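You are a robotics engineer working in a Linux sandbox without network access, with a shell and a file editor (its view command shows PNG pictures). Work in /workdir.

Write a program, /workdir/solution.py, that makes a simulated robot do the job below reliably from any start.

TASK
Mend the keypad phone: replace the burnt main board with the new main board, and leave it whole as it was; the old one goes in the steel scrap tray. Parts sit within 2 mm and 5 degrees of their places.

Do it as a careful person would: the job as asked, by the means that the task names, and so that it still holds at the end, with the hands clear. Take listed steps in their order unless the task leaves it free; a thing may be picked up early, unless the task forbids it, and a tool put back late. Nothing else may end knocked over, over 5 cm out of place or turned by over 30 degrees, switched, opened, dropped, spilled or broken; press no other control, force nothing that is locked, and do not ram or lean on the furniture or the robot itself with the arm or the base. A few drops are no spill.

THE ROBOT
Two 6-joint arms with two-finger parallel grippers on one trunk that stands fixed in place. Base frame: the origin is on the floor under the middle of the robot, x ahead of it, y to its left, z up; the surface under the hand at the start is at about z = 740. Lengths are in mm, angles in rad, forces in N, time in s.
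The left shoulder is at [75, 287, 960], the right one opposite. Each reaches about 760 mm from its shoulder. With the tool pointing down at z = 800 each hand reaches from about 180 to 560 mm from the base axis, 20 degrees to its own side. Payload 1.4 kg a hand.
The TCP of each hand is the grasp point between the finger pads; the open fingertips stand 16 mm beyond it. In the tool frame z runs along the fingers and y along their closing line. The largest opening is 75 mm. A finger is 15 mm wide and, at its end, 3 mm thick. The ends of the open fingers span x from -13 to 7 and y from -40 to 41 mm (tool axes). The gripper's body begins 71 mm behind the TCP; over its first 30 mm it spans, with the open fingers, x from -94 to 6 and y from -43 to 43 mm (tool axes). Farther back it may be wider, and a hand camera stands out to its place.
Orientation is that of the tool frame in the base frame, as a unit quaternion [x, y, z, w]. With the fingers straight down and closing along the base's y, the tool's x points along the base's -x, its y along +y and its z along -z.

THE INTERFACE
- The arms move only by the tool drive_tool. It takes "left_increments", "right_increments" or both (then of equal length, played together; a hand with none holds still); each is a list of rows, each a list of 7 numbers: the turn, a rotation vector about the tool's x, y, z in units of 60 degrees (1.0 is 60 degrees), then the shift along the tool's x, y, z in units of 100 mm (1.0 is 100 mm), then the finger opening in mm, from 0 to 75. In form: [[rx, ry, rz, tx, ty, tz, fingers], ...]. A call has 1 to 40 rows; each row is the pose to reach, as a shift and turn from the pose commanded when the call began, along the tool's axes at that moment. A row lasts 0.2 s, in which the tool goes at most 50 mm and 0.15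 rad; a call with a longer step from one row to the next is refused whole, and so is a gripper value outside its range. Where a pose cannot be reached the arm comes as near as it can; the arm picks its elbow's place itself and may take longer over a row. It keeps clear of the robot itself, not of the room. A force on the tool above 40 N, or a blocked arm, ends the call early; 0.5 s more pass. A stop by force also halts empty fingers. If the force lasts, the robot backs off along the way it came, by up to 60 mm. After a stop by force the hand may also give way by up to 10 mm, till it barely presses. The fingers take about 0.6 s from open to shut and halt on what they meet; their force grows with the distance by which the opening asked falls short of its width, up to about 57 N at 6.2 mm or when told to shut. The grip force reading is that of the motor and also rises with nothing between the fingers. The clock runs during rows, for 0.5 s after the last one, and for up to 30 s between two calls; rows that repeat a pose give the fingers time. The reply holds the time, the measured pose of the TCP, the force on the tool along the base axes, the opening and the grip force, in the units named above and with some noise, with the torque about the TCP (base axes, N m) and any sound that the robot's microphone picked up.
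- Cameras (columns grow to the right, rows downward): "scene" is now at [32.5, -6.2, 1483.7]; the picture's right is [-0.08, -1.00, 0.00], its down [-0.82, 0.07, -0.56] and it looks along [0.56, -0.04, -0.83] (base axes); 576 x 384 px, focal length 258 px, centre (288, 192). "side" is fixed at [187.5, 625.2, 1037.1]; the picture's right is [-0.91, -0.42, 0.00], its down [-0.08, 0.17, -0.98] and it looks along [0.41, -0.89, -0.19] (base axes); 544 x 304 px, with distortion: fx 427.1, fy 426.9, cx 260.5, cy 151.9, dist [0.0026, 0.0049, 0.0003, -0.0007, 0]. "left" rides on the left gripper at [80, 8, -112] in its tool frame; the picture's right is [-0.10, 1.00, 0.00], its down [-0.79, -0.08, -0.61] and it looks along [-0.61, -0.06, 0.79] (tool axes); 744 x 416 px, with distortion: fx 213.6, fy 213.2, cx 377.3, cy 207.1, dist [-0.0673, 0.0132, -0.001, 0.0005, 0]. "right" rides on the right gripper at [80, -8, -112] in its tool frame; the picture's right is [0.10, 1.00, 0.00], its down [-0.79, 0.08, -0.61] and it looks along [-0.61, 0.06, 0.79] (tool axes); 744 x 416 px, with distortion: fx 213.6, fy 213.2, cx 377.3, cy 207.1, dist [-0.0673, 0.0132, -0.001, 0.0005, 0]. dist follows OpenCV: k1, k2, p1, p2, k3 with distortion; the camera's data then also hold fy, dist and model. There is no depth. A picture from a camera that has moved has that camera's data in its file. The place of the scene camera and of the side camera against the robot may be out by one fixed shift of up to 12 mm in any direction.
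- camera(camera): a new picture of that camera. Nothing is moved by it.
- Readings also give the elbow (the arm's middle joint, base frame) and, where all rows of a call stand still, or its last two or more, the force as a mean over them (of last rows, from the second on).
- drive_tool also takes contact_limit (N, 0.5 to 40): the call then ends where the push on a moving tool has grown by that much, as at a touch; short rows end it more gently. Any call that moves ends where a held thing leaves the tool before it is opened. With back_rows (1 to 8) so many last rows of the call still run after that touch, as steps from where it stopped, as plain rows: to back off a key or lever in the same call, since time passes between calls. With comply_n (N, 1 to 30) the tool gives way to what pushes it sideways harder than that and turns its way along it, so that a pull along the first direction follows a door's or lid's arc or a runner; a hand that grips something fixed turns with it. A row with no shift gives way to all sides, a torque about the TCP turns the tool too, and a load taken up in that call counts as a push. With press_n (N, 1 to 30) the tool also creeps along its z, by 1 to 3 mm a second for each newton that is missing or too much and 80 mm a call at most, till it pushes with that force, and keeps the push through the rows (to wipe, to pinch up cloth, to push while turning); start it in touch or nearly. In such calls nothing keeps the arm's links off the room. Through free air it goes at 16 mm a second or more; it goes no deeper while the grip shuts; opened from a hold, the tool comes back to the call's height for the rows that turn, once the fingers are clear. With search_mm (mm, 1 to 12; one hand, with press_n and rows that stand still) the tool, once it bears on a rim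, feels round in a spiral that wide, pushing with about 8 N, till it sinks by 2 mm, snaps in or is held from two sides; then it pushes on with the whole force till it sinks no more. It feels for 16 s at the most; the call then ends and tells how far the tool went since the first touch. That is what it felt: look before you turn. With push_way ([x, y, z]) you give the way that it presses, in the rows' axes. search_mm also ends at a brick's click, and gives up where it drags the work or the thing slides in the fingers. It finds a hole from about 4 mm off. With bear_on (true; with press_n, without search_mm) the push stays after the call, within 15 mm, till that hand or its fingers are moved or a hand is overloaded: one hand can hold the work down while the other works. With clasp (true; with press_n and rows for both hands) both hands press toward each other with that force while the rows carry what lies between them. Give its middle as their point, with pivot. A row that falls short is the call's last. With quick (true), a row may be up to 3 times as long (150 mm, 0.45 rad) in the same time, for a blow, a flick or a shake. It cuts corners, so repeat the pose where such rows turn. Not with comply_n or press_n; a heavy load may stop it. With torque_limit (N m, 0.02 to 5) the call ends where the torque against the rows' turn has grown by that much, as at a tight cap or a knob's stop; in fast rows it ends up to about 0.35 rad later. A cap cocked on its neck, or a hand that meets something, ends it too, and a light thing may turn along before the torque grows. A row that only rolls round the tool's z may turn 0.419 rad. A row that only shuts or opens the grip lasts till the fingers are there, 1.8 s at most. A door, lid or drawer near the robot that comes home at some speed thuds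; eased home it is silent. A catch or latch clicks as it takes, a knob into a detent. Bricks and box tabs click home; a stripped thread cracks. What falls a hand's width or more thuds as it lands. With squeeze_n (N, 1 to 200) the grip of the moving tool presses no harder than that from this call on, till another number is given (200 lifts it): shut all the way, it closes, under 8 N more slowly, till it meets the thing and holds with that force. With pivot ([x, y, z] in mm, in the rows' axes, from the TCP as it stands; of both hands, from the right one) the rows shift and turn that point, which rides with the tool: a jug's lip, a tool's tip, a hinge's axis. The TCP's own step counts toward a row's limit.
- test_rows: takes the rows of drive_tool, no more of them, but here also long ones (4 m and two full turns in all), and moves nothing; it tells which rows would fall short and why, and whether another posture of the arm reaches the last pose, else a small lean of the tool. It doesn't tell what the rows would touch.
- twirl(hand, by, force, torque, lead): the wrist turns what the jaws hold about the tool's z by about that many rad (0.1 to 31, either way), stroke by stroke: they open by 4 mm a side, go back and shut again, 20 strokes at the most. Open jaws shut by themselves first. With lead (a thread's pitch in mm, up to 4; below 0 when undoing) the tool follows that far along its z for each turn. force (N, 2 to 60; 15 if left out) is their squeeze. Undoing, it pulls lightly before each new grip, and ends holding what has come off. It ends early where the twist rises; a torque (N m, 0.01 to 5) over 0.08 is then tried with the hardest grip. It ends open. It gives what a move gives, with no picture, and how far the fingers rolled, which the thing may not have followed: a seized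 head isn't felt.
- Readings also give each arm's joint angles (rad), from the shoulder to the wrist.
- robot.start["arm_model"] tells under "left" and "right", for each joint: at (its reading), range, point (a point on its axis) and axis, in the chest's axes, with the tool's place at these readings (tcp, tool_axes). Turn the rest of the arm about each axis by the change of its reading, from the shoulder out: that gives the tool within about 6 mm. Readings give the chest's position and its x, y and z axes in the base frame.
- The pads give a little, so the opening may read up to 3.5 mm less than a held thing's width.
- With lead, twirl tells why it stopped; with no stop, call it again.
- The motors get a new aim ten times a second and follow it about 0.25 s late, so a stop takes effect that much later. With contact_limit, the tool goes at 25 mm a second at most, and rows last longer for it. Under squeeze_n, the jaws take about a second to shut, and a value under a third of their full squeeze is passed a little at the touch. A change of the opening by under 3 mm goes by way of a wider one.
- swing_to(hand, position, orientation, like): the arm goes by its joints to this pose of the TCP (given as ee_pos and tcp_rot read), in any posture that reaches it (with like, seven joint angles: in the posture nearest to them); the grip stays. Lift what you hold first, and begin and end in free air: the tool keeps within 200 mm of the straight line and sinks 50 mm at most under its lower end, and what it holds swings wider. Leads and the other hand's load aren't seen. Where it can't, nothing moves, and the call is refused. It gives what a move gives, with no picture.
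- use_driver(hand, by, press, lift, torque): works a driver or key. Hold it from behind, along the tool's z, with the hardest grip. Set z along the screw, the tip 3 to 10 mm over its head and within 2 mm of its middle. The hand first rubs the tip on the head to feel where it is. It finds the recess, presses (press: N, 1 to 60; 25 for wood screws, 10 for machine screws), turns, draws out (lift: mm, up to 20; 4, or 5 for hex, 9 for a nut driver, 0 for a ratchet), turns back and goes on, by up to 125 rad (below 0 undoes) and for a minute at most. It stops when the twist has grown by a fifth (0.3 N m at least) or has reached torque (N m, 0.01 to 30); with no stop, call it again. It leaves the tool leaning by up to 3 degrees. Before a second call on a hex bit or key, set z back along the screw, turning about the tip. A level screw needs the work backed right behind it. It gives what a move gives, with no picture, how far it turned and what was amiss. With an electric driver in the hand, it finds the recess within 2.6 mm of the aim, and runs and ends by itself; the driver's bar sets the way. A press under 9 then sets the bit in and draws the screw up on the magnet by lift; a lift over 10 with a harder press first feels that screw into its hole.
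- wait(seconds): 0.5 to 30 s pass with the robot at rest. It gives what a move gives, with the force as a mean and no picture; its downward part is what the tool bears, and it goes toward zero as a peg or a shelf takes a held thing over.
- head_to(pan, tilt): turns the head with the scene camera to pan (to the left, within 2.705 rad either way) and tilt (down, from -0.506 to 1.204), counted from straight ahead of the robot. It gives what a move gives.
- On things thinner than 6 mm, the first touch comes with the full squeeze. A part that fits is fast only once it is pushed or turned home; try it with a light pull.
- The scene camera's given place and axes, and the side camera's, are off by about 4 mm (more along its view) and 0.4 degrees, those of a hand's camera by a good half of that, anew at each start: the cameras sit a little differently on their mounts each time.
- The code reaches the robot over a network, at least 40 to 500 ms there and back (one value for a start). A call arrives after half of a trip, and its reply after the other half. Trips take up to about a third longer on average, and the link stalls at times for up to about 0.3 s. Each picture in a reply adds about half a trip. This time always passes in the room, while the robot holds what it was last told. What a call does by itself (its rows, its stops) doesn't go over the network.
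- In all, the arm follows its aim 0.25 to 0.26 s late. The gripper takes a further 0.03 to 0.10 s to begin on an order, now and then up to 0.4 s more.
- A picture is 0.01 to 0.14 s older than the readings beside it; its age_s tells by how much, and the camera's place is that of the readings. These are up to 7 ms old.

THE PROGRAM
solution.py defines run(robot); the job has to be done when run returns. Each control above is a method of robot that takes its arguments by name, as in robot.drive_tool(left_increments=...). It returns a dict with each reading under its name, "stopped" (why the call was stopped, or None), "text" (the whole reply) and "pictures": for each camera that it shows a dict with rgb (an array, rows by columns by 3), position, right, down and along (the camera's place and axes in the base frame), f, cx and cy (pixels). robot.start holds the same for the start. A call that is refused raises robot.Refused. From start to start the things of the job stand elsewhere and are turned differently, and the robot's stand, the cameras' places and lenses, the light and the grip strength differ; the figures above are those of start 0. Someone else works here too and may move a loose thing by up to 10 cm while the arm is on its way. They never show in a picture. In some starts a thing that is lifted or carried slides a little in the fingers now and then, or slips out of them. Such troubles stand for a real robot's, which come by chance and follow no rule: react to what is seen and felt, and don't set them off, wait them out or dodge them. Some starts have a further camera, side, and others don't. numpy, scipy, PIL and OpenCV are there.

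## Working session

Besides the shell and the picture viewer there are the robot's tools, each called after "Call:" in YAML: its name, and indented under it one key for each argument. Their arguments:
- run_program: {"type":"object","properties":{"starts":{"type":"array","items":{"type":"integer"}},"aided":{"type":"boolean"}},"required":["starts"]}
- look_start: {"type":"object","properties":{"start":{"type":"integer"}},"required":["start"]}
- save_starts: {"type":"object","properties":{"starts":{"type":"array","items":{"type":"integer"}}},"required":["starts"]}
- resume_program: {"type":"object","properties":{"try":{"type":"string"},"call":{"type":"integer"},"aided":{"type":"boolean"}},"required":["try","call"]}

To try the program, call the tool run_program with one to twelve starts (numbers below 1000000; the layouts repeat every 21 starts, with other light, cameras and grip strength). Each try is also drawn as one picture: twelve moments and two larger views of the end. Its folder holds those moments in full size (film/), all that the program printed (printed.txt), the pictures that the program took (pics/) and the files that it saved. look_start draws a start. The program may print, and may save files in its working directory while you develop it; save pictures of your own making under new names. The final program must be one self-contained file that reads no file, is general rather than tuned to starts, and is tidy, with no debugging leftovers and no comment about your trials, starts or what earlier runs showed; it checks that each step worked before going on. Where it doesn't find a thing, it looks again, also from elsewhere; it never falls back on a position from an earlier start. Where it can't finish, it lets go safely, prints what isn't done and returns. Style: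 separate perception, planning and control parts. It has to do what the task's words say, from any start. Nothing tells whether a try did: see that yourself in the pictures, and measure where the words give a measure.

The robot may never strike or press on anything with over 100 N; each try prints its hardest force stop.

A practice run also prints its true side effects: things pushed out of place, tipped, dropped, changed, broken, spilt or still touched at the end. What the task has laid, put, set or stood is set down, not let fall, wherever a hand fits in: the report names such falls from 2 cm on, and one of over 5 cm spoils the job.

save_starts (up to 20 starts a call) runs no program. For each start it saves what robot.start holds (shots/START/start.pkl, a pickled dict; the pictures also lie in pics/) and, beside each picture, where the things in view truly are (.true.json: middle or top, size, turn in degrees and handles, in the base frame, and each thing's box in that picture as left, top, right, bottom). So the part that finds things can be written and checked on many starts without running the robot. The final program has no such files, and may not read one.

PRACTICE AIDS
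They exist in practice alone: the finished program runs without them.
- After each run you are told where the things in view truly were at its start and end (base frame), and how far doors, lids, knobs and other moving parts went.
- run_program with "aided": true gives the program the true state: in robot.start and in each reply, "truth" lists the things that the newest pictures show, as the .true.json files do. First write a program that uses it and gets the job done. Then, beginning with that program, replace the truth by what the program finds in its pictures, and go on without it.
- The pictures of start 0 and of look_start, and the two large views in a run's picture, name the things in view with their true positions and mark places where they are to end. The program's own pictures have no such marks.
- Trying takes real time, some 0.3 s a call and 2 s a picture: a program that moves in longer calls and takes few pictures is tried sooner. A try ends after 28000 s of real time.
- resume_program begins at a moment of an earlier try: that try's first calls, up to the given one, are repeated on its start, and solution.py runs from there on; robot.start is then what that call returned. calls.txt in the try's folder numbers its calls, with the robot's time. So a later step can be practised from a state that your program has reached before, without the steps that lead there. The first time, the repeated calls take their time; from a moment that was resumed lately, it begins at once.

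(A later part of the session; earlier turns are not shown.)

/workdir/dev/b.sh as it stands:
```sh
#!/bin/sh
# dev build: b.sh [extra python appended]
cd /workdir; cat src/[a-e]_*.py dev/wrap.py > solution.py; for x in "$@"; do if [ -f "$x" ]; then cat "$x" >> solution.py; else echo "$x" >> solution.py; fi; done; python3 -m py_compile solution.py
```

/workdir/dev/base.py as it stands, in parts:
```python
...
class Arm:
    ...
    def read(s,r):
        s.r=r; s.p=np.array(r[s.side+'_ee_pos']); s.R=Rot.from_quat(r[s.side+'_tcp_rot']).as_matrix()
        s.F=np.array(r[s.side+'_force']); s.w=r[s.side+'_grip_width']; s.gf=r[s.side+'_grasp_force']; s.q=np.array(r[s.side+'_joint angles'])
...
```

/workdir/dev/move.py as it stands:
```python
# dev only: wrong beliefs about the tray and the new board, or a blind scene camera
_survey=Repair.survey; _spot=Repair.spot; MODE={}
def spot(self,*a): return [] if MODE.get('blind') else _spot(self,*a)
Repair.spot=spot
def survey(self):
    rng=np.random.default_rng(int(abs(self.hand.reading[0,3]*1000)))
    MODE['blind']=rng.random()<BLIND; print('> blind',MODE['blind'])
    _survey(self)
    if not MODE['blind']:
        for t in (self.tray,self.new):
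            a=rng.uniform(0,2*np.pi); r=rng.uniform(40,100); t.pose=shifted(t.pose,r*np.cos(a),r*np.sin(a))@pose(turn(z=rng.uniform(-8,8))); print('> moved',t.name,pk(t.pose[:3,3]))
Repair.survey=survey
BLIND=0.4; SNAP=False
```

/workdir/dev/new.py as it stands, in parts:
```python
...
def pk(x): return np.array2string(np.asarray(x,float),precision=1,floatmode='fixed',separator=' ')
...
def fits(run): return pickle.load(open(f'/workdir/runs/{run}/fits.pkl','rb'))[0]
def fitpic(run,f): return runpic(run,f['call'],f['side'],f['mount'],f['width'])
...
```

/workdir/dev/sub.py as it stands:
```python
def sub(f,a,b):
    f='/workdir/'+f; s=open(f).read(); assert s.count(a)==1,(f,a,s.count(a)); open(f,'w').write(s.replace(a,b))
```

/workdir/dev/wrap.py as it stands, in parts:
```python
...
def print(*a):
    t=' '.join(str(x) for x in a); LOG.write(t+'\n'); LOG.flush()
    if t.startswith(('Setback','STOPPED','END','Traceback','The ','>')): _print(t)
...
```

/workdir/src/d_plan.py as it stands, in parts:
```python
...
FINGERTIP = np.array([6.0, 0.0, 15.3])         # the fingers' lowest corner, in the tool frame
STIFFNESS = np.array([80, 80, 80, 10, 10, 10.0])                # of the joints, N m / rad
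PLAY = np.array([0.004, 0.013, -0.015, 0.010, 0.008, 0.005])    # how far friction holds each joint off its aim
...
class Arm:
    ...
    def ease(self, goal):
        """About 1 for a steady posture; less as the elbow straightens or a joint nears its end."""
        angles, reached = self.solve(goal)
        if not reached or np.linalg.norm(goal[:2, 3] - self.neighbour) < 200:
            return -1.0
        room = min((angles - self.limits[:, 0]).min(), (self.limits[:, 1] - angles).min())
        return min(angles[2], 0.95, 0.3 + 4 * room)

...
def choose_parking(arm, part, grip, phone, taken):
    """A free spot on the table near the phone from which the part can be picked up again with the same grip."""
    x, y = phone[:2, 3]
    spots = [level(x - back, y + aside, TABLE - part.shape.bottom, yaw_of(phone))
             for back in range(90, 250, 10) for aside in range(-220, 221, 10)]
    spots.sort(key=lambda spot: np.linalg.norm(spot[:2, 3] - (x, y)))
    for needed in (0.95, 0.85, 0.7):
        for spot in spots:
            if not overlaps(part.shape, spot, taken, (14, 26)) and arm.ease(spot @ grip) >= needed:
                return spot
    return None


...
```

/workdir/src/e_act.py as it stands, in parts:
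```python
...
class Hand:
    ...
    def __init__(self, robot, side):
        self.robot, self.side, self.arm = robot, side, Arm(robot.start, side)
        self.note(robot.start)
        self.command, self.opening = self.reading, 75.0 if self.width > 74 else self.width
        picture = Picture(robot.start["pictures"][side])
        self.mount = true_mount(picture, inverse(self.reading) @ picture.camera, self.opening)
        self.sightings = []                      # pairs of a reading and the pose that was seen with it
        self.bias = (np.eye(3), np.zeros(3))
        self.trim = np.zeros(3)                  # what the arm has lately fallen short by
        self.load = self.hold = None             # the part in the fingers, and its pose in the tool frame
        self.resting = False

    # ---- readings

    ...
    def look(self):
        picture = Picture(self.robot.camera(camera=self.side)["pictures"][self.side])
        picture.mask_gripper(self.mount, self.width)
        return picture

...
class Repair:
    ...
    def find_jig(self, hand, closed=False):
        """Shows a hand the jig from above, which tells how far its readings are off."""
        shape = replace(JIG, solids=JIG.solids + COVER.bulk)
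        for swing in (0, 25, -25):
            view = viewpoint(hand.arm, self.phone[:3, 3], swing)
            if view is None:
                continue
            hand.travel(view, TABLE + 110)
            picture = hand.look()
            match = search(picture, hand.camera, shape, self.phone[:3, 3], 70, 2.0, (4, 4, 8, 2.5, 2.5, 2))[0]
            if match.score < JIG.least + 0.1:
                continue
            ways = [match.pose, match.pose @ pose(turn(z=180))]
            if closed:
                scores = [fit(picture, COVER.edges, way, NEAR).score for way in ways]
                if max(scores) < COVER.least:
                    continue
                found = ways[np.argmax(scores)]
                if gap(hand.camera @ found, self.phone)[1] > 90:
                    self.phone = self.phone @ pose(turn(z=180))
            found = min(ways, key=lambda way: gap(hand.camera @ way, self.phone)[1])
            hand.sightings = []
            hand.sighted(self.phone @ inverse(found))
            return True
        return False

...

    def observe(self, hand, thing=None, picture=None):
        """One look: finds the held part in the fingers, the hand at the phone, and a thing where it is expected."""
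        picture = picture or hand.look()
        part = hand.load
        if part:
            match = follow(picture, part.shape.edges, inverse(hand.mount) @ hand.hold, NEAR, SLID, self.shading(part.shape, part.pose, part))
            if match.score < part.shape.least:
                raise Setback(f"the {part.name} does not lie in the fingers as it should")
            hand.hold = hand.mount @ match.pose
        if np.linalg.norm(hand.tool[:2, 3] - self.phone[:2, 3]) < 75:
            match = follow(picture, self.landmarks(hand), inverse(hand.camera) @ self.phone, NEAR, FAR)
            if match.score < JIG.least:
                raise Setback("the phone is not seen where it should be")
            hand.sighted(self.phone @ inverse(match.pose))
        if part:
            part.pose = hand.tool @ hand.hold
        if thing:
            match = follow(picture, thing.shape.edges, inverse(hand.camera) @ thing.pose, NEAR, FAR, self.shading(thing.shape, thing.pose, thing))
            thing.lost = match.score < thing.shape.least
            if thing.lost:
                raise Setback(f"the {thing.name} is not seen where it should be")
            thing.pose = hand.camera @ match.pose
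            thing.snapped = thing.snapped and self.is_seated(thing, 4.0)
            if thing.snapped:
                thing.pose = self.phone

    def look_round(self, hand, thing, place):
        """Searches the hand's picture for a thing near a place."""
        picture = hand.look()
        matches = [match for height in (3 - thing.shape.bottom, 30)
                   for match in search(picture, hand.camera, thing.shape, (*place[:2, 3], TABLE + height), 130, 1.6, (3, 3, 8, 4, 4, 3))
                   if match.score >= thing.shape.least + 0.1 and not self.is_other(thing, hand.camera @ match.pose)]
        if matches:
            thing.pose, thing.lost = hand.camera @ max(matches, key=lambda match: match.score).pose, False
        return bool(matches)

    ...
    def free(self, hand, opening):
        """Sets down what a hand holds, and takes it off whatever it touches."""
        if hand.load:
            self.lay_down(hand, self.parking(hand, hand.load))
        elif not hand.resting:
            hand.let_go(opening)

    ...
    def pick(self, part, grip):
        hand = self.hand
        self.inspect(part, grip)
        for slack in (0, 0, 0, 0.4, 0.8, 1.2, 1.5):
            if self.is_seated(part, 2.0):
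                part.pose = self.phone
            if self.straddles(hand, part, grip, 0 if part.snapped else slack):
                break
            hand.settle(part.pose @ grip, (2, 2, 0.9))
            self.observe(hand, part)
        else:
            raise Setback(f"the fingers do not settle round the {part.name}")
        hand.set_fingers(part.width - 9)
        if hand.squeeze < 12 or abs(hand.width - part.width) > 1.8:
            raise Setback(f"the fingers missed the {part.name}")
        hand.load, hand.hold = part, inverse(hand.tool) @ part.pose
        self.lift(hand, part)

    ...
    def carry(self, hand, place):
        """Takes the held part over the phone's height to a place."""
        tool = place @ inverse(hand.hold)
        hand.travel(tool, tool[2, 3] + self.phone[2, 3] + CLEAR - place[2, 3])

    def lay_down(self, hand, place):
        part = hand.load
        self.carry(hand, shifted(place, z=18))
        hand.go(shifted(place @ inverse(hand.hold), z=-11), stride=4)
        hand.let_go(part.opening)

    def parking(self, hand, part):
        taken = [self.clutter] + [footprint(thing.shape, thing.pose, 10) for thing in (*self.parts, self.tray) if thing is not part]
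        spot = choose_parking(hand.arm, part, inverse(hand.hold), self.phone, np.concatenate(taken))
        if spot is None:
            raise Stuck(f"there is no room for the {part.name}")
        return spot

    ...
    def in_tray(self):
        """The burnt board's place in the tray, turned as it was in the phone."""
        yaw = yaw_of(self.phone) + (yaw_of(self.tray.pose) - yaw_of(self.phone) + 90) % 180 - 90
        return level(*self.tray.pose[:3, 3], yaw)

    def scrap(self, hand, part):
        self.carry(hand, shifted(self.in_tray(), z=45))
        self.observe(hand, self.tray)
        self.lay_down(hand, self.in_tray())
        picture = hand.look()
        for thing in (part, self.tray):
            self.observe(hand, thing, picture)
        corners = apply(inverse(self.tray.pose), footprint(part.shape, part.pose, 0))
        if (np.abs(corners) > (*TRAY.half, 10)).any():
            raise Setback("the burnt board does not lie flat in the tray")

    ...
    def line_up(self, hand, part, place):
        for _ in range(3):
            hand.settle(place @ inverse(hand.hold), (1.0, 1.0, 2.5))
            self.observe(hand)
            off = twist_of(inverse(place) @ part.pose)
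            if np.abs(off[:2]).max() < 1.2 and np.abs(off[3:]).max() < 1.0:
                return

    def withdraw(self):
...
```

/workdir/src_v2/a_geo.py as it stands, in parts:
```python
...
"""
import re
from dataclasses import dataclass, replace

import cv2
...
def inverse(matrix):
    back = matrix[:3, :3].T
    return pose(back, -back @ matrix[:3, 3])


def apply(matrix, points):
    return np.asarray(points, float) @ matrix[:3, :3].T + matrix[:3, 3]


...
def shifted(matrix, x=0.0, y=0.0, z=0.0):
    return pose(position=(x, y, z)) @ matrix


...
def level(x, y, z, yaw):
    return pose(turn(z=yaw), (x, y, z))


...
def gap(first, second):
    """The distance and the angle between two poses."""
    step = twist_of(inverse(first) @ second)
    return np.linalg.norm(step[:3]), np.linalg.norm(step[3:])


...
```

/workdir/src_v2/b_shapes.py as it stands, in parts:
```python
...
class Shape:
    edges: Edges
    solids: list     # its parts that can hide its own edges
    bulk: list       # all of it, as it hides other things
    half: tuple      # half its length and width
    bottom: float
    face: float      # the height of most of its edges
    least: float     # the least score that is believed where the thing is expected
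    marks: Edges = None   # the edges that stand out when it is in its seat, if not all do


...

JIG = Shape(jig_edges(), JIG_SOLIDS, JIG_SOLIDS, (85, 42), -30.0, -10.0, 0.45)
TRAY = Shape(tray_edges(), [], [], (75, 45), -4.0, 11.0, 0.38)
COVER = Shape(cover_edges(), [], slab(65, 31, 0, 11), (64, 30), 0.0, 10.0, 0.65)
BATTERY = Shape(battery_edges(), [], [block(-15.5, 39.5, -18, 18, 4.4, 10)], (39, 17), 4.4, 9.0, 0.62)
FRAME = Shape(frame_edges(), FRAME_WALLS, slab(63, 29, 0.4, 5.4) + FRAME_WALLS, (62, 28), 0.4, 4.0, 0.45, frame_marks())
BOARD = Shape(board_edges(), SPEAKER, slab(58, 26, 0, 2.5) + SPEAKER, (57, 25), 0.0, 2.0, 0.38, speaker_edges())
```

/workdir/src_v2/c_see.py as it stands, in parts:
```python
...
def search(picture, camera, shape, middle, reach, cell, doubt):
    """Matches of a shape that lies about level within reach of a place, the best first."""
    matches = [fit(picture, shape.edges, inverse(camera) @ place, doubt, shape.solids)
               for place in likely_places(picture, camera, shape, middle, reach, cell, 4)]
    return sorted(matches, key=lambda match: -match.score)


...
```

```bash
cd /workdir && for s in 0 1 9; do sed -n '/Done: take off the middle/,$p' runs/029_start$s/log.txt | head -12 | cut -c1-250; echo; done;  sed -n '/Done: take off the middle/,$p' runs/029_start12/log.txt | head -40 | cut -c1-250; sed -n '/Done: find/q;p' runs/029_start7/log.txt | cut -c1-200;  grep "scrap" runs/029_start7/log.txt | cut -c1-200
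```

```text
Done: take off the middle frame
    grip burnt board right lean 20 ease 0.93
  #49 inspect JIG 0.88 j2.2/0.4 BOA 0.75 j0.5/0.2 seat[ 0.1 0.3 -0.3 0.1 -0.2 -0.1] tips[-41.4 -2.3 38.4 38.5] T[507, -85, 775] -90/0
  #51 pick JIG 0.86 j0.4/0.1 BOA 0.66 j0.4/0.3 seat[ 0.3 0.3 -0.2 0.3 -0.1 -0.0] tips[-43.9 -4.0 3.6 3.6] T[507, -85, 775] -90/0
  #54 lift BOA 0.71 j0.7/0.7 JIG 0.95 j0.6/0.1 seat[ 1.0 -1.4 22.4 -0.2 -0.1 0.3] tips[-44.1 -3.3 3.5 3.4] T[505, -86, 797] -90/1
  #56 scrap BOA 0.76 j0.4/0.1 TRA 0.36 j14.1/4.7 at[ 611.5 -289.6 793.9] y-93 t0.5 tips[-44.2 -3.7 3.8 3.7] T[596, -291, 801] -94/0
Setback: the scrap tray is not seen where it should be.
   #58 t116 ["right hand out of reach, approached as far as the arm can: row 2 (row 2: the arm would meet the robot's body; short by 6.0 mm and 0.0 rad)"]
Setback: the right hand cannot reach so far.
   #61 t121 ["right hand out of reach, approached as far as the arm can: row 1 (row 1: the arm would meet the robot's body; short by 3.0 mm and 0.0 rad)"]
Setback: the right hand cannot reach so far.
   #63 t124 ["right hand out of reach, approached as far as the arm can: row 3 (row 3: the arm would meet the robot's body; short by 3.0 mm and 0.0 rad)"]

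Done: take off the middle frame
    grip burnt board left lean 30 ease 0.89
  #49 inspect JIG 0.81 j5.1/3.4 BOA 0.68 j0.4/1.1 seat[ 0.2 -0.2 0.3 1.1 0.2 -0.0] tips[-43.3 5.4 37.6 37.1] T[507, 15, 775] -90/0
  #51 pick JIG 0.78 j2.0/0.6 BOA 0.58 j0.5/0.6 seat[ 0.4 0.3 -0.2 0.5 -0.1 -0.2] tips[-45.4 -2.1 2.9 2.9] T[507, 15, 775] -90/0
  #54 lift BOA 0.66 j0.7/0.6 JIG 0.90 j0.6/0.0 seat[-0.8 -1.6 22.0 -0.3 0.3 0.2] tips[-44.2 -1.3 2.4 2.4] T[506, 16, 797] -90/1
  #56 scrap BOA 0.63 j0.5/0.1 TRA 0.30 j2.4/8.6 at[ 498.0 -120.7 793.4] y-99 t0.5 tips[-44.3 -1.8 2.7 2.6] T[493, -112, 795] -100/1
Setback: the scrap tray is not seen where it should be.
   #57 t122 ["left hand out of reach, approached as far as the arm can: row 13 (row 13: the arm would meet the robot's body; short by 14.0 mm and 0.0 rad)"]
Setback: the left hand cannot reach so far.
   #58 t124 ["left hand out of reach, approached as far as the arm can: row 2 (row 2: the arm would meet the robot's body; short by 14.0 mm and 0.0 rad)"]
Setback: the left hand cannot reach so far.
   #59 t126 ["left hand out of reach, approached as far as the arm can: row 2 (row 2: the arm would meet the robot's body; short by 15.0 mm and 0.0 rad)"]

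Done: take off the middle frame
    grip burnt board left lean 15 ease 0.95
  #54 inspect JIG 0.85 j2.0/0.7 BOA 0.76 j0.7/0.3 seat[ 0.2 0.5 -0.5 0.2 -0.2 -0.1] tips[-41.6 -6.4 40.5 40.4] T[507, 115, 775] -90/0
  #56 pick JIG 0.84 j0.5/0.3 BOA 0.66 j0.6/0.3 seat[ 0.2 0.5 -0.3 0.2 -0.2 -0.0] tips[-46.3 -3.6 3.4 3.5] T[507, 115, 775] -90/0
  #59 lift BOA 0.70 j0.6/0.7 JIG 0.91 j0.3/0.3 seat[-0.3 -1.6 23.6 -0.0 -0.0 0.4] tips[-44.1 -3.2 3.0 3.0] T[505, 116, 798] -90/1
  #61 scrap BOA 0.71 j0.2/0.1 TRA 0.14 j14.9/1.0 at[465.0 -70.2 792.8] y-94 t0.4 tips[-44.2 -3.4 3.2 3.2] T[466, -65, 796] -94/0
Setback: the scrap tray is not seen where it should be.
   #63 t146 ["left hand out of reach, approached as far as the arm can: row 4 (row 4: the arm would meet the robot's body; short by 4.0 mm and 0.0 rad)"]
Setback: the left hand cannot reach so far.
   #66 t151 ["left hand out of reach, approached as far as the arm can: row 3 (row 3: the arm would meet the robot's body; short by 4.0 mm and 0.0 rad)"]
Setback: the left hand cannot reach so far.
   #69 t156 ["left hand out of reach, approached as far as the arm can: row 4 (row 4: the arm would meet the robot's body; short by 6.0 mm and 0.0 rad)"]

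Done: take off the middle frame
    grip burnt board left lean 30 ease 0.89
  #50 inspect JIG 0.88 j4.4/0.9 BOA 0.74 j0.8/0.4 seat[ 0.3 0.6 -0.5 0.0 -0.3 -0.3] tips[-45.9 -8.6 39.5 39.8] T[507, 65, 775] -90/0
  #52 pick JIG 0.83 j1.4/0.1 BOA 0.64 j0.7/0.4 seat[ 0.3 0.6 -0.2 0.4 -0.2 -0.1] tips[-42.7 -5.2 3.3 3.4] T[507, 65, 775] -90/0
  #55 lift BOA 0.73 j0.3/0.4 JIG 0.94 j0.2/0.1 seat[-1.5 -2.9 21.9 -0.1 0.2 0.1] tips[-44.2 -4.7 3.0 3.1] T[504, 67, 796] -90/1
  #57 scrap BOA 0.64 j0.2/0.2 TRA 0.43 j22.3/3.5 at[532.5 -93.4 793.2] y-89 t0.6 tips[-44.2 -4.9 3.1 3.4] T[524, -94, 795] -88/1
  #63 scrap BOA 0.67 j5.2/10.5 at[533.2 -82.3 757.8] y-91 t8.7 tips[-51.4 -7.1 26.2 23.4] T[524, -84, 760] -90/9
  #63 scrap TRA 0.44 j13.1/0.5 at[527.0 -59.0 744.0] y89 t2.2 T[512, -130, 751] -90/0
Setback: the burnt board does not lie flat in the tray.
    search JIG 0.86 [518.  68. 770.] 89 t1 | 0.86 [518.  68. 770.] -90 t1 | 0.76 [522.  61. 762.] 90 t3
    search BOARD 0.63 [541. -88. 745.] -94 t6 | 0.38 [574. -88. 743.] -11 t2 | 0.37 [543. -85. 744.] 80 t3
    search BOARD 0.55 [521. -79. 766.] -94 t7 | 0.33 [525. -40. 769.] 82 t4 | 0.32 [ 521. -126.  767.] -87 t2
    grip burnt board right lean 20 ease 0.93
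    search JIG 0.87 [510.  91. 783.] -89 t2 | 0.87 [510.  91. 783.] 90 t2 | 0.65 [516. 100. 772.] 90 t3
  #76 inspect BOA 0.61 j9.6/6.1 at[534.5 -90.1 752.3] y-90 t10.6 tips[-54.0 8.6 32.1 30.9] T[524, -84, 760] -90/9
  #78 pick BOA 0.56 j3.6/3.9 at[531.8 -90.4 750.0] y-89 t7.2 tips[-45.3 0.8 7.7 8.8] T[524, -84, 755] -90/5
   #80 t173 ['stops so far: 1, the hardest at 40 N', 'stopped in row 10 (right hand): the force on the tool passed its limit at 40 N (the readings are from after the stop); the commanded pose is now the m']
Setback: the right hand stopped in row 10 (right hand): the force on the tool passed its limit at 40 N (the readings are from after the stop); the commanded pose is now the measured one.
   #81 t174 ['stops so far: 1, the hardest at 40 N']
   #82 t175 ['stops so far: 1, the hardest at 40 N']
   #83 t177 ['stops so far: 1, the hardest at 40 N']
   #84 t178 ['stops so far: 1, the hardest at 40 N']
   #85 t181 ['stops so far: 1, the hardest at 40 N']
    search JIG 0.81 [515.  67. 771.] -90 t1 | 0.81 [515.  67. 771.] 89 t1 | 0.41 [560.  31. 765.] 179 t2
   #87 t185 ['stops so far: 1, the hardest at 40 N']
    search BOARD 0.58 [542. -93. 752.] -89 t9 | 0.32 [553. -51. 744.] 86 t6 | 0.27 [501. -39. 745.] -91 t2
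    search BOARD 0.52 [533. -98. 764.] -90 t6 | 0.33 [491. -52. 769.] -90 t1 | 0.24 [533. -63. 765.] 88 t2
    grip burnt board right lean 20 ease 0.93
   #89 t192 ['stops so far: 1, the hardest at 40 N']
  #90 inspect BOA 0.60 j9.7/2.8 at[533.2 -90.5 754.9] y-89 t9.4 tips[-45.2 4.8 34.8 34.3] T[522, -87, 759] -89/9
   #91 t197 ['stops so far: 1, the hardest at 40 N']
   #92 t201 ['stops so far: 1, the hardest at 40 N']
  #93 pick BOA 0.54 j4.0/0.8 at[529.8 -92.6 754.7] y-89 t9.4 tips[-46.3 -1.7 3.2 3.1] T[520, -89, 759] -90/9
   #94 t204 ['stops so far: 1, the hardest at 40 N']
   #95 t207 ['stops so far: 1, the hardest at 40 N']
  #96 lift BOA 0.58 j2.2/0.8 at[526.1 -93.0 775.1] y-89 t8.5 tips[-44.3 -1.8 3.5 3.5] T[516, -89, 780] -89/9
   #97 t209 ['stops so far: 1, the hardest at 40 N']
   #98 t210 ['stops so far: 1, the hardest at 40 N']
  #99 scrap BOA 0.66 j0.4/0.5 TRA 0.32 j18.2/2.2 at[526.3 -59.1 789.3] y-91 t0.9 tips[-44.2 -1.2 3.2 3.1] T[517, -58, 797] -91/3
Setback: the scrap tray is not seen where it should be.
> blind True
    search COVER 0.25 [511. 253. 738.] 86 t1 | 0.23 [510. 286. 743.] 177 t1 | 0.20 [495. 285. 745.] 176 t2
    search COVER 0.37 [495. 277. 775.] 176 t2 | 0.36 [508. 278. 770.] 177 t1 | 0.27 [496. 279. 768.] -3 t3
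    search COVER 0.29 [686. 288. 743.] 177 t1 | 0.28 [469. 294. 747.] 175 t6 | 0.28 [569. 289. 752.] -1 t3
    search COVER 0.31 [643. 279. 771.] 177 t1 | 0.31 [459. 289. 763.] 178 t1 | 0.30 [562. 284. 765.] -4 t6
    search COVER 0.00 [ 250. -130.  743.] -79 t0 | 0.00 [ 250. -117.  743.] -72 t0 | 0.00 [ 263. -130.  743.] -64 t0
    search COVER 0.69 [511.  37. 776.] -89 t3 | 0.60 [513.  36. 774.] 98 t4 | 0.58 [512.  36. 775.] -76 t7
    search COVER 0.56 [527.  40. 749.] -85 t8 | 0.47 [527.  25. 751.] -85 t8 | 0.38 [527.  25. 751.] 93 t6
    search COVER 0.96 [509.  20. 774.] -86 t2 | 0.62 [509.  20. 773.] 93 t3 | 0.48 [513.  28. 768.] 90 t8
    grip back cover left lean 25 ease 0.91
    search JIG 0.86 [507.   9. 774.] 87 t1 | 0.86 [507.   9. 774.] -92 t1 | 0.42 [548.  27. 779.] 177 t0
    search BOARD 0.74 [509. 237. 751.] -90 t3 | 0.48 [510. 240. 751.] -105 t9 | 0.34 [483. 234. 745.] 94 t3
    search BOARD 0.60 [487. 237. 768.] -94 t3 | 0.37 [486. 242. 769.] 89 t5 | 0.34 [487. 275. 770.] 87 t2
    search TRAY 0.34 [482. 243. 745.] -87 t3 | 0.34 [482. 243. 745.] 92 t3 | 0.27 [510. 241. 751.] -92 t2
    search TRAY 0.22 [484. 262. 771.] 87 t1 | 0.22 [484. 262. 771.] -92 t1 | 0.20 [486. 280. 764.] -87 t1
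    search TRAY 0.34 [505. 233. 743.] 87 t6 | 0.34 [505. 233. 743.] -92 t6 | 0.28 [500. 189. 746.] 92 t2
    search TRAY 0.31 [490. 255. 774.] 91 t8 | 0.28 [473. 254. 768.] 88 t6 | 0.28 [472. 254. 768.] -91 t6
    search TRAY 0.40 [511.  46. 751.] -84 t5 | 0.40 [511.  46. 751.] 95 t5 | 0.28 [ 506. -131.  747.] -179 t1
    search TRAY 0.46 [495.  20. 775.] 87 t6 | 0.46 [495.  20. 775.] -92 t6 | 0.36 [ 502. -122.  777.] 91 t4
    search TRAY 0.41 [513.  27. 749.] 93 t4 | 0.41 [513.  27. 749.] -86 t3 | 0.38 [514.  19. 748.] 92 t3
    search TRAY 0.43 [508.  18. 760.] -85 t3 | 0.43 [508.  18. 760.] 94 t3 | 0.42 [ 501. -123.  774.] 92 t8
    search TRAY 0.42 [ 496. -171.  745.] 95 t5 | 0.42 [ 496. -171.  745.] -84 t5 | 0.39 [ 497. -184.  745.] -84 t5
    search TRAY 0.61 [ 493. -184.  770.] -85 t1 | 0.61 [ 493. -184.  770.] 94 t1 | 0.44 [ 468. -185.  767.] -84 t0
  #93 scrap BOA 0.66 j0.9/0.1 TRA 0.53 j15.0/2.5 at[ 492.1 -184.7 810.9] y-86 t0.3 tips[-44.3 -3.1 3.0 3.1] T[487, -185, 819] -90/1
  #99 scrap BOA 0.50 j6.3/1.4 at[ 500.7 -184.8 742.7] y-87 t1.2 tips[-43.2 -6.2 38.0 38.3] T[495, -185, 750] -90/0
  #99 scrap TRA 0.59 j22.2/4.0 at[ 515.9 -179.0 743.2] y-88 t1.8 T[512, -180, 751] -90/0
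Done: put the burnt board in the scrap tray
```

```bash
cd /workdir && cat dev/new.py | head -60; grep -h "scrap.*TRA" runs/02[478]*/log.txt | grep BOA | sed 's/.*TRA \([0-9.]*\) j\([0-9.]*\).*/\1/' | sort | tr '\n' ' '
```

```text
import pickle,time,glob,sys
for _f in sorted(glob.glob('/workdir/src/[a-e]_*.py')): exec(open(_f).read())
np.set_printoptions(precision=2,suppress=True,linewidth=200)
def pk(x): return np.array2string(np.asarray(x,float),precision=1,floatmode='fixed',separator=' ')
def tool_of(r,side): return pose(Rotation.from_quat(r[side+'_tcp_rot']).as_matrix(),r[side+'_ee_pos'])
_st=pickle.load(open('/workdir/shots/0/start.pkl','rb'))
MOUNT={s:inverse(tool_of(_st,s))@Picture(_st['pictures'][s]).camera for s in('left','right')}
def oldpic(e):
    tag,cam,r,ar=e; p=Picture(r['pictures'][cam]); p.truth={t['name']:t for t in r.get('truth') or []}
    if cam in MOUNT: p.mask_gripper(MOUNT[cam],ar[cam+'_grip_width']); p.side=cam; p.w=ar[cam+'_grip_width']
    return p
def draw(pic,items,box=None,sc=4,gamma=0.6,rot=True):
    if box is None:
        uv=np.concatenate([pic.project(apply(M,E.place)) for E,M,_ in items if len(E)]); h,w=pic.image.shape[:2]
        lo=np.clip(uv.min(0)-10,0,[w-20,h-20]).astype(int); hi=np.clip(uv.max(0)+10,lo+20,[w,h]).astype(int); box=(*lo,*hi)
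    im=(255*(pic.image[box[1]:box[3],box[0]:box[2],::-1]/255.)**gamma).astype(np.uint8)
    im=cv2.resize(im,None,fx=sc,fy=sc,interpolation=cv2.INTER_CUBIC)
    for E,M,c in items:
        for u in (pic.project(apply(M,E.place))-box[:2]+0.5)*sc-0.5: cv2.circle(im,(int(round(u[0])),int(round(u[1]))),1,c,-1)
    return im[::-1,::-1].copy() if rot else im
def seen(shape,M): return in_sight(shape.edges,inverse(M)[:3,3],shape.solids)
def tile(ims,cols,out='tmp/m.png',labels=None):
    H=max(i.shape[0] for i in ims);W=max(i.shape[1] for i in ims)
    ims=[cv2.copyMakeBorder(i,0,H-i.shape[0],0,W-i.shape[1],0) for i in ims]
    for i,l in zip(ims,labels or []): cv2.putText(i,str(l),(3,14),0,0.5,(0,255,255),1)
    while len(ims)%cols: ims.append(np.zeros_like(ims[0]))
    cv2.imwrite(out,np.vstack([np.hstack(ims[i:i+cols]) for i in range(0,len(ims),cols)]))
import json,os
_AP={}
def runpic(run,call,side=None,mount=None,width=None):
    if _AP.get('run')!=run: _AP.update(run=run,d=pickle.load(open(f'/workdir/runs/{run}/allpics.pkl','rb')))
    d=dict(_AP['d'][call]); d['rgb']=cv2.imdecode(d['rgb'],1); p=Picture(d)
    if mount is not None: p.mask_gripper(mount,width)
    return p
def fits(run): return pickle.load(open(f'/workdir/runs/{run}/fits.pkl','rb'))[0]
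def fitpic(run,f): return runpic(run,f['call'],f['side'],f['mount'],f['width'])
def overlay(run,call,sc=4,only=None,dots=True):
    F=[f for f in fits(run) if f['call']==call and (only is None or f['shape'] in only)]; p=fitpic(run,F[0]); items=[]
    for f,c in zip(F,[(0,255,0),(0,0,255),(255,255,0),(255,0,255)]):
        E=in_sight(globals()[f['shape']].edges if f.get('edges') is None else Edges(f['edges']),inverse(f['pose'])[:3,3],f['solids']); items.append((E[p.shows(apply(f['pose'],E.place))],f['pose'],c))
    return draw(p,items,sc=sc)
def support(pic,E,M,solids=()):
    E=in_sight(E,inverse(M)[:3,3],solids); E=E[pic.shows(apply(M,E.place))]; px,nr,sc=traced(pic,E,M); o,w=steps_across(pic,E,px,nr,3,3)
    return E,np.minimum(1.5*(w*np.exp(-.5*(o/.5)**2)).max(1),1)
def showfit(run,f,sc=5,edges=None,M=None,dots=True):
    pic=fitpic(run,f); M=f['pose'] if M is None else M; E,g=support(pic,edges or globals()[f['shape']].edges,M,f['solids'])
    return draw(pic,[(E[g>0.6],M,(0,255,0)),(E[g<=0.6],M,(0,0,255))],sc=sc)
0.60 0.61 0.62 0.62 0.62 0.62 0.63 0.65 0.65 0.66 0.66 0.71 0.71 0.71 0.71 0.72 0.73 0.73 0.73 0.73 0.73 0.73 0.74 0.74 0.74 0.74 0.76 0.77 0.77 0.77 0.77 0.78 0.78 0.79 0.79 0.79 
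```

```bash
cd /workdir && grep -h "search TRAY" runs/029_start{3,5,15}/log.txt | cut -c1-130; cat > tmp/x.py <<'E'
exec(open('dev/new.py').read())
for run in ['029_start0','029_start1','029_start3','029_start9','029_start12','029_start7','028_start35412','028_start936384','027_start43','027_start35','024_start9']:
    for f in [f for f in fits(run) if f['shape']=='TRAY' and f['where']=='scrap'][:1]:
        p=fitpic(run,f); cam=level(0,0,746,-90)@inverse(f['guess']); t=time.time()
        ms=search(p,cam,TRAY,(0,0,747),130,1.6,(3,3,8,4,4,3))
        print(run,f['call'],'follow %.2f'%f['score'],pk((cam@f['pose'])[:3,3]),' | '.join('%.2f %s'%(m.score,(cam@m.pose)[:3,3].round()) for m in ms),'%.1fs'%(time.time()-t))
E
python3 tmp/x.py
```

```text
    search TRAY 0.52 [ 526. -129.  746.] -90 t0 | 0.52 [ 526. -129.  746.] 89 t0 | 0.44 [523.  73. 745.] -88 t0
    search TRAY 0.63 [ 534. -126.  748.] 87 t1 | 0.63 [ 534. -126.  748.] -92 t1 | 0.49 [ 535. -139.  747.] 88 t1
    search TRAY 0.52 [ 511. -126.  766.] -91 t2 | 0.52 [ 511. -126.  766.] 88 t2 | 0.44 [ 482. -125.  767.] -92 t1
    search TRAY 0.36 [476. 272. 731.] 85 t2 | 0.36 [476. 272. 731.] -94 t2 | 0.30 [479. 252. 749.] -91 t2
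    search TRAY 0.53 [486. 112. 769.] 91 t1 | 0.53 [486. 112. 769.] -88 t1 | 0.27 [460. 258. 768.] -91 t3
    search TRAY 0.51 [511. 101. 747.] -88 t2 | 0.51 [511. 101. 747.] 91 t2 | 0.37 [511. 133. 746.] -89 t3
    search TRAY 0.45 [491.  94. 775.] -88 t1 | 0.45 [491.  94. 775.] 91 t1 | 0.38 [493. 120. 770.] -87 t4
    search TRAY 0.53 [500. -84. 749.] -86 t3 | 0.53 [500. -84. 749.] 93 t3 | 0.41 [482. -82. 740.] -85 t1
    search TRAY 0.51 [487. -86. 759.] 92 t5 | 0.51 [487. -86. 759.] -87 t5 | 0.39 [460. -72. 771.] 94 t7
    search TRAY 0.33 [478. 172. 748.] -92 t1 | 0.33 [478. 172. 748.] 87 t1 | 0.32 [509. 256. 746.] 0 t2
    search TRAY 0.30 [488. 252. 768.] 0 t2 | 0.30 [488. 252. 768.] 179 t2 | 0.30 [458. 185. 768.] -92 t1
    search TRAY 0.26 [495. 187. 747.] -91 t1 | 0.26 [495. 188. 747.] 88 t1 | 0.26 [649. 304. 746.] -1 t1
    search TRAY 0.30 [488. 177. 773.] 88 t2 | 0.30 [488. 177. 773.] -91 t2 | 0.25 [490. 199. 769.] -91 t3
    search TRAY 0.47 [501.  16. 752.] -89 t0 | 0.47 [501.  16. 752.] 90 t0 | 0.35 [483.  17. 746.] -88 t4
    search TRAY 0.46 [480.  -1. 773.] 91 t0 | 0.46 [480.  -1. 773.] -88 t0 | 0.36 [ 493. -124.  766.] 89 t2
    search TRAY 0.44 [506.  14. 751.] -87 t6 | 0.44 [506.  14. 751.] 92 t6 | 0.38 [507.   8. 750.] 90 t4
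    search TRAY 0.45 [ 492. -128.  771.] 90 t5 | 0.44 [ 492. -128.  770.] -89 t5 | 0.39 [490.   1. 771.] -89 t3
    search TRAY 0.67 [ 506. -181.  745.] -91 t2 | 0.67 [ 506. -181.  745.] 88 t2 | 0.41 [ 476. -186.  747.] 92 t2
    search TRAY 0.53 [ 480. -197.  766.] 92 t5 | 0.53 [ 480. -197.  766.] -87 t5 | 0.48 [ 471. -199.  774.] 89 t5
029_start0 56 follow 0.36 [ -6.9   8.5 737.2] 0.59 [ 85.  -4. 743.] | 0.58 [ 85.  -4. 743.] | 0.39 [ 72.  -5. 743.] | 0.39 [ 72.  -5. 742.] 1.0s
029_start1 56 follow 0.30 [ -0.8  -1.2 747.9] 0.44 [ 39. -76. 745.] | 0.44 [ 39. -76. 745.] | 0.43 [ -4. 127. 744.] | 0.43 [ -4. 127. 744.] 1.1s
029_start3 56 follow 0.18 [ 11.9  -1.6 747.8] 0.48 [103. -64. 747.] | 0.48 [103. -64. 747.] | 0.33 [ 59.  50. 747.] | 0.33 [ 60.  50. 747.] 1.4s
029_start9 61 follow 0.14 [  1.9 -14.1 750.3] 0.50 [ 43. -11. 752.] | 0.50 [ 43. -11. 752.] | 0.36 [ 25. -15. 749.] | 0.36 [ 25. -15. 749.] 1.0s
029_start12 57 follow 0.43 [  7.1 -21.1 745.3] 0.61 [ 13.  35. 751.] | 0.61 [ 13.  35. 751.] | 0.42 [ 34.  35. 749.] | 0.42 [ 34.  35. 749.] 1.0s
029_start7 93 follow 0.53 [  6.1  -1.8 732.4] 0.40 [-25.  25. 748.] | 0.40 [-25.  25. 748.] | 0.39 [-24.  40. 747.] | 0.38 [-24.  40. 747.] 1.0s
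028_start35412 62 follow 0.71 [ -0.4  -1.4 742.4] 0.51 [ -0.  -1. 743.] | 0.50 [  2.  -1. 743.] | 0.31 [ 10. -26. 748.] | 0.31 [ 10. -26. 748.] 1.2s
028_start936384 63 follow 0.74 [ -1.2  -0.4 743.2] 0.62 [ -1.  -0. 744.] | 0.61 [ -1.  -0. 744.] | 0.41 [  0. -29. 744.] | 0.37 [ -0. -31. 741.] 1.0s
027_start43 64 follow 0.63 [  0.5  -1.4 744.9] 0.55 [ -3.  -2. 744.] | 0.54 [ -3.  -2. 744.] | 0.35 [  6. -26. 748.] | 0.32 [  5. -27. 747.] 1.2s
027_start35 56 follow 0.65 [  1.9  -0.4 745.8] 0.62 [ -1.  -1. 752.] | 0.62 [ -1.  -1. 752.] | 0.40 [-24.  -1. 748.] | 0.40 [-24.  -1. 748.] 1.4s
024_start9 62 follow 0.79 [ -0.3  -2.5 747.7] 0.58 [ -0.  -2. 748.] | 0.58 [ -0.  -2. 748.] | 0.46 [ 17.  -2. 749.] | 0.46 [ 17.  -2. 749.] 1.2s
```

```bash
cd /workdir && cat > tmp/ed.py <<'E'
exec(open('dev/sub.py').read())
A='src/e_act.py'; P='src/d_plan.py'; B='src/b_shapes.py'
sub(P,'''STIFFNESS = ''','''HAND_CAMERA = np.array([80.0, 0.0, -112.0])    # about, in the tool frame
STIFFNESS = ''')
sub(P,'''        if not reached or np.linalg.norm(goal[:2, 3] - self.neighbour) < 200:
            return -1.0
''','''        x, _, z = apply(goal, HAND_CAMERA)
        near_trunk, near_other_hand = x < 205 and z < 930, np.linalg.norm(goal[:2, 3] - self.neighbour) < 200
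        if near_trunk or near_other_hand or not reached:
            return -1.0
''')
sub(P,'range(-220, 221, 10)','range(-300, 301, 10)')
sub(B,'''    least: float     # the least score that is believed where the thing is expected
''','''    least: float     # the least score that is believed where the thing is expected
    sure: float      # the same for a search
''')
sub(B,'-10.0, 0.45)','-10.0, 0.45, 0.55)')
sub(B,'11.0, 0.38)','11.0, 0.5, 0.48)')
sub(B,'10.0, 0.65)','10.0, 0.65, 0.75)')
sub(B,'9.0, 0.62)','9.0, 0.62, 0.72)')
sub(B,'4.0, 0.45, frame','4.0, 0.45, 0.55, frame')
sub(B,'2.0, 0.38, speak','2.0, 0.38, 0.48, speak')
sub(A,'JIG.least + 0.1','JIG.sure')
sub(A,'thing.shape.least + 0.1','thing.shape.sure')
sub(A,'''        self.carry(hand, shifted(self.in_tray(), z=45))
        self.observe(hand, self.tray)
''','''        for _ in range(3):
            expected = self.in_tray()
            self.carry(hand, shifted(expected, z=45))
            self.observe(hand, self.tray)
            if gap(expected, self.in_tray())[0] < 12:
                break
''')
E
python3 tmp/ed.py; grep -h "scrap TRA" runs/02[478]*/log.txt | sed 's/.*TRA \([0-9.]*\) j\([0-9.]*\).*/\1/' | sort | tr '\n' ' '; grep -h "scrap TRA" runs/025*/log.txt | cut -c1-100
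```

```text
0.54 0.55 0.55 0.55 0.56 0.57 0.57 0.57 0.58 0.58 0.59 0.59 0.59 0.59 0.60 0.61 0.61 0.61 0.61 0.62 0.63 0.63 0.63 0.63 0.63 0.64 0.64 0.65 0.65 0.66 0.67 0.68 0.68 0.69 0.70 0.71   #86 scrap TRA 0.66 j1.1/1.7 at[ 526.9 -277.6 743.4] y-89 t1.0 T[512, -280, 751] -90/0
  #100 scrap TRA 0.60 j1.4/0.8 at[ 515.9 -175.7 743.6] y89 t2.5 T[512, -180, 751] -90/0
  #84 scrap TRA 0.62 j0.9/0.2 at[ 531.4 -128.6 749.3] y90 t0.7 T[512, -130, 751] -90/0
  #75 scrap TRA 0.57 j4.3/2.1 at[ 525.8 -172.1 744.3] y88 t1.5 T[512, -180, 751] -90/0
  #102 scrap TRA 0.60 j1.5/0.7 at[522.7 -76.1 746.5] y90 t1.0 T[512, -80, 751] -90/0
```

```bash
cd /workdir && cat > tmp/ed.py <<'E'
exec(open('dev/sub.py').read())
A='src/e_act.py'
sub(A,'''        picture = hand.look()
        for thing in (part, self.tray):
            self.observe(hand, thing, picture)
        corners''','''        self.observe(hand, part)
        corners''')
sub(A,'def observe(self, hand, thing=None, picture=None):','def observe(self, hand, thing=None):')
sub(A,'''        picture = picture or hand.look()
        part = hand.load
''','''        picture, part = hand.look(), hand.load
''')
E
python3 tmp/ed.py; dev/b.sh dev/move.py "BLIND=0"
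```

```text
(no output)
```

Call:
run_program:
  starts: [0,1,9,12,2,8]
  aided: true

```text
start 0: the program ran to its end; ended at 405 s after 195 calls; force stops 0; side effects: none; picture: runs/030_start0/film.png
truly, at the start (base frame, mm): new main board middle [559.0, 146.0, 758.0], turned -93.0 degrees; front shell middle [507.0, -85.0, 769.0], turned -90.0 degrees; red back cover middle [507.0, -85.0, 776.0], turned -90.0 degrees; scrap top [512.0, -280.0, 746.0], turned -90.0 degrees; steel scrap tray middle [512.0, -280.0, 751.0], turned -90.0 degrees; parts stand middle [559.0, 146.0, 748.0], turned -93.0 degrees; blue main board middle [538.0, 277.0, 755.0], turned -90.0 degrees; parts stand middle [625.0, -255.0, 748.0], turned -90.0 degrees
truly, at the end (base frame, mm): new main board middle [507.0, -85.0, 775.0], turned -90.0 degrees; front shell middle [507.0, -85.0, 769.0], turned -90.0 degrees; grey middle frame middle [507.0, -85.0, 775.0], turned -90.0 degrees; red back cover middle [507.0, -85.0, 776.0], turned -90.0 degrees; burnt main board middle [513.0, -281.0, 750.0], turned -91.0 degrees; scrap top [512.0, -280.0, 746.0], turned -90.0 degrees; steel scrap tray middle [512.0, -280.0, 751.0], turned -90.0 degrees; blue main board middle [538.0, 277.0, 755.0], turned -90.0 degrees; black phone battery middle [538.0, 359.0, 757.0], turned -90.0 degrees
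> blind False
> moved scrap tray [ 611.6 -287.7 746.0]
> moved new board [562.7 78.0 754.0]
Setback: the scrap tray is not seen where it should be.
Setback: the new board is not seen where it should be.
END t 405.4 calls 195 pics 64 real 639 cpu 54

start 1: the program ran to its end; ended at 121 s after 56 calls; force stops 0; side effects: kp burnt is still touched; picture: runs/030_start1/film.png
truly, at the start (base frame, mm): new main board middle [485.0, 201.0, 758.0], turned -113.0 degrees; front shell middle [507.0, 15.0, 769.0], turned -90.0 degrees; red back cover middle [507.0, 15.0, 776.0], turned -90.0 degrees; scrap top [512.0, -180.0, 746.0], turned -90.0 degrees; parts stand middle [485.0, 201.0, 748.0], turned -113.0 degrees; steel scrap tray middle [512.0, -180.0, 751.0], turned -90.0 degrees; blue main board middle [538.0, 377.0, 755.0], turned -90.0 degrees
truly, at the end (base frame, mm): new main board middle [485.0, 201.0, 758.0], turned -113.0 degrees; blue phone battery middle [387.0, -137.0, 743.0], turned -91.0 degrees; front shell middle [507.0, 15.0, 769.0], turned -90.0 degrees; grey middle frame middle [293.0, 14.0, 744.0], turned -91.0 degrees; red back cover middle [383.0, 16.0, 746.0], turned -90.0 degrees; burnt main board middle [492.0, -113.0, 795.0], turned -100.0 degrees; scrap top [512.0, -180.0, 746.0], turned -90.0 degrees; steel scrap tray middle [512.0, -180.0, 751.0], turned -90.0 degrees; parts stand middle [625.0, -155.0, 748.0], turned -90.0 degrees; parts stand middle [485.0, 201.0, 748.0], turned -113.0 degrees; leaflet middle [867.0, 59.0, 873.0], turned -92.0 degrees
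> blind False
> moved scrap tray [ 496.5 -120.6 746.0]
> moved new board [420.7 233.8 754.0]
Setback: the scrap tray is not seen where it should be.
STOPPED Stuck('there is no room for the burnt board')
The left hand is not back at rest: there is no room for the burnt board.
END t 120.3 calls 56 pics 18 real 208 cpu 34

start 9: the program ran to its end; ended at 424 s after 189 calls; force stops 0; side effects: none; picture: runs/030_start9/film.png
truly, at the start (base frame, mm): new main board middle [521.0, 347.0, 758.0], turned -57.0 degrees; front shell middle [507.0, 115.0, 769.0], turned -90.0 degrees; red back cover middle [507.0, 115.0, 776.0], turned -90.0 degrees; scrap top [512.0, -80.0, 746.0], turned -90.0 degrees; steel scrap tray middle [512.0, -80.0, 751.0], turned -90.0 degrees; parts stand middle [521.0, 347.0, 748.0], turned -57.0 degrees; blue main board middle [538.0, 477.0, 755.0], turned -90.0 degrees; parts stand middle [625.0, -55.0, 748.0], turned -90.0 degrees
truly, at the end (base frame, mm): new main board middle [507.0, 115.0, 775.0], turned -90.0 degrees; front shell middle [507.0, 115.0, 769.0], turned -90.0 degrees; red back cover middle [507.0, 115.0, 776.0], turned -90.0 degrees; burnt main board middle [512.0, -80.0, 750.0], turned -90.0 degrees; scrap top [512.0, -80.0, 746.0], turned -90.0 degrees; parts stand middle [521.0, 347.0, 748.0], turned -57.0 degrees; blue main board middle [538.0, 477.0, 755.0], turned -90.0 degrees; steel scrap tray middle [512.0, -80.0, 751.0], turned -90.0 degrees
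> blind False
> moved scrap tray [464.7 -70.7 746.0]
> moved new board [597.4 348.4 754.0]
Setback: the scrap tray is not seen where it should be.
Setback: the new board is not seen where it should be.
END t 423.7 calls 189 pics 60 real 620 cpu 54

start 12: the program ran to its end; ended at 396 s after 184 calls; force stops 0; side effects: none; picture: runs/030_start12/film.png
truly, at the start (base frame, mm): new main board middle [609.0, 240.0, 758.0], turned -96.0 degrees; front shell middle [507.0, 65.0, 769.0], turned -90.0 degrees; red back cover middle [507.0, 65.0, 776.0], turned -90.0 degrees; scrap top [512.0, -130.0, 746.0], turned -90.0 degrees; steel scrap tray middle [512.0, -130.0, 751.0], turned -90.0 degrees; parts stand middle [609.0, 240.0, 748.0], turned -96.0 degrees; blue main board middle [538.0, 427.0, 755.0], turned -90.0 degrees; black phone battery middle [538.0, 509.0, 757.0], turned -90.0 degrees; white speaker cover middle [612.0, 439.0, 752.0], turned -90.0 degrees; parts stand middle [610.0, 475.0, 748.0], turned -90.0 degrees; parts stand middle [625.0, -105.0, 748.0], turned -90.0 degrees
truly, at the end (base frame, mm): new main board middle [507.0, 65.0, 775.0], turned -90.0 degrees; front shell middle [507.0, 65.0, 769.0], turned -90.0 degrees; red back cover middle [507.0, 65.0, 776.0], turned -90.0 degrees; burnt main board middle [513.0, -129.0, 750.0], turned -90.0 degrees; scrap top [512.0, -130.0, 746.0], turned -90.0 degrees; steel scrap tray middle [512.0, -130.0, 751.0], turned -90.0 degrees; blue main board middle [538.0, 427.0, 755.0], turned -90.0 degrees
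> blind False
> moved scrap tray [532.3 -92.7 746.0]
> moved new board [630.3 330.7 754.0]
Setback: the scrap tray is not seen where it should be.
Setback: the new board is not seen where it should be.
END t 396.2 calls 184 pics 59 real 555 cpu 55

start 2: the program ran to its end; ended at 440 s after 184 calls; force stops 0; side effects: none; picture: runs/030_start2/film.png
truly, at the start (base frame, mm): new main board middle [471.0, 182.0, 758.0], turned -117.0 degrees; front shell middle [507.0, 15.0, 769.0], turned -90.0 degrees; red back cover middle [507.0, 15.0, 776.0], turned -90.0 degrees; scrap top [512.0, -180.0, 746.0], turned -90.0 degrees; steel scrap tray middle [512.0, -180.0, 751.0], turned -90.0 degrees; parts stand middle [471.0, 182.0, 748.0], turned -117.0 degrees; parts stand middle [625.0, -155.0, 748.0], turned -90.0 degrees; blue main board middle [538.0, 377.0, 755.0], turned -90.0 degrees
truly, at the end (base frame, mm): new main board middle [507.0, 15.0, 775.0], turned -90.0 degrees; front shell middle [507.0, 15.0, 769.0], turned -90.0 degrees; red back cover middle [507.0, 15.0, 776.0], turned -90.0 degrees; burnt main board middle [517.0, -177.0, 750.0], turned -90.0 degrees; scrap top [512.0, -180.0, 746.0], turned -90.0 degrees; parts stand middle [471.0, 182.0, 748.0], turned -117.0 degrees; steel scrap tray middle [512.0, -180.0, 751.0], turned -90.0 degrees; blue main board middle [538.0, 377.0, 755.0], turned -90.0 degrees; black phone battery middle [538.0, 459.0, 757.0], turned -90.0 degrees
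> blind False
> moved scrap tray [ 608.8 -182.3 746.0]
> moved new board [483.1 231.8 754.0]
Setback: the scrap tray is not seen where it should be.
Setback: the new board is not seen where it should be.
END t 439.3 calls 184 pics 59 real 650 cpu 63

start 8: the program ran to its end; ended at 422 s after 194 calls; force stops 0; side effects: none; picture: runs/030_start8/film.png
truly, at the start (base frame, mm): new main board middle [465.0, 322.0, 758.0], turned -94.0 degrees; front shell middle [507.0, 115.0, 769.0], turned -90.0 degrees; red back cover middle [507.0, 115.0, 776.0], turned -90.0 degrees; scrap top [512.0, -80.0, 746.0], turned -90.0 degrees; parts stand middle [465.0, 322.0, 748.0], turned -94.0 degrees; steel scrap tray middle [512.0, -80.0, 751.0], turned -90.0 degrees; blue main board middle [538.0, 477.0, 755.0], turned -90.0 degrees; parts stand middle [625.0, -55.0, 748.0], turned -90.0 degrees
truly, at the end (base frame, mm): new main board middle [507.0, 115.0, 775.0], turned -90.0 degrees; front shell middle [507.0, 115.0, 769.0], turned -90.0 degrees; red back cover middle [507.0, 115.0, 776.0], turned -90.0 degrees; burnt main board middle [516.0, -82.0, 750.0], turned -91.0 degrees; scrap top [512.0, -80.0, 746.0], turned -90.0 degrees; parts stand middle [465.0, 322.0, 748.0], turned -94.0 degrees; steel scrap tray middle [512.0, -80.0, 751.0], turned -90.0 degrees
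> blind False
> moved scrap tray [474.0 -28.1 746.0]
> moved new board [475.8 238.2 754.0]
Setback: the scrap tray is not seen where it should be.
Setback: the new board is not seen where it should be.
END t 421.6 calls 194 pics 60 real 615 cpu 61
```

```bash
cd /workdir && cat > tmp/ed.py <<'E'
exec(open('dev/sub.py').read())
A='src/e_act.py'; P='src/d_plan.py'; G='src/a_geo.py'
sub(G,'import re\n','import re\nfrom contextlib import suppress\n')
sub(A,'''        """Sets down what a hand holds, and takes it off whatever it touches."""
        if hand.load:
            self.lay_down(hand, self.parking(hand, hand.load))
        elif''','''        """Sets down what a hand holds, on the table or else where it came from, and takes the hand off."""
        if hand.load:
            with suppress(Setback, Stuck):
                self.lay_down(hand, self.parking(hand, hand.load))
        if hand.load:
            self.lay_down(hand, hand.origin)
        elif''')
sub(A,'''        hand.load, hand.hold = part, inverse(hand.tool) @ part.pose
''','''        hand.load, hand.hold, hand.origin = part, inverse(hand.tool) @ part.pose, part.pose
''')
sub(A,'''        self.resting = False

    # ---- readings''','''        self.origin = None                       # where that part was picked up
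        self.resting = False

    # ---- readings''')
E
python3 tmp/ed.py
python3 - <<'E'
import cv2,glob,numpy as np
rows=[]
for s in (812440,418439,35412):
    fs=sorted(glob.glob(f'/workdir/runs/028_start{s}/film/*.png')); ims=[]
    for f in fs[2:12]:
        i=cv2.imread(f); h,w=i.shape[:2]; i=cv2.resize(i,(300,int(300*h/w))); cv2.putText(i,f.split('/')[-1][:-4],(3,14),0,0.5,(0,255,255),1); ims.append(i)
    rows+= [np.hstack(ims[:5]),np.hstack(ims[5:])]
cv2.imwrite('/workdir/tmp/m.png',np.vstack(rows))
E
for s in 812440 418439 35412; do n=$(grep -B1 Setback runs/028_start$s/log.txt | head -1 | sed 's/ *#\([0-9]*\).*/\1/'); grep "^$n " runs/028_start$s/calls.txt; done
```

```text
139 318.7 s camera
86 170.1 s camera
91 212.2 s camera
```

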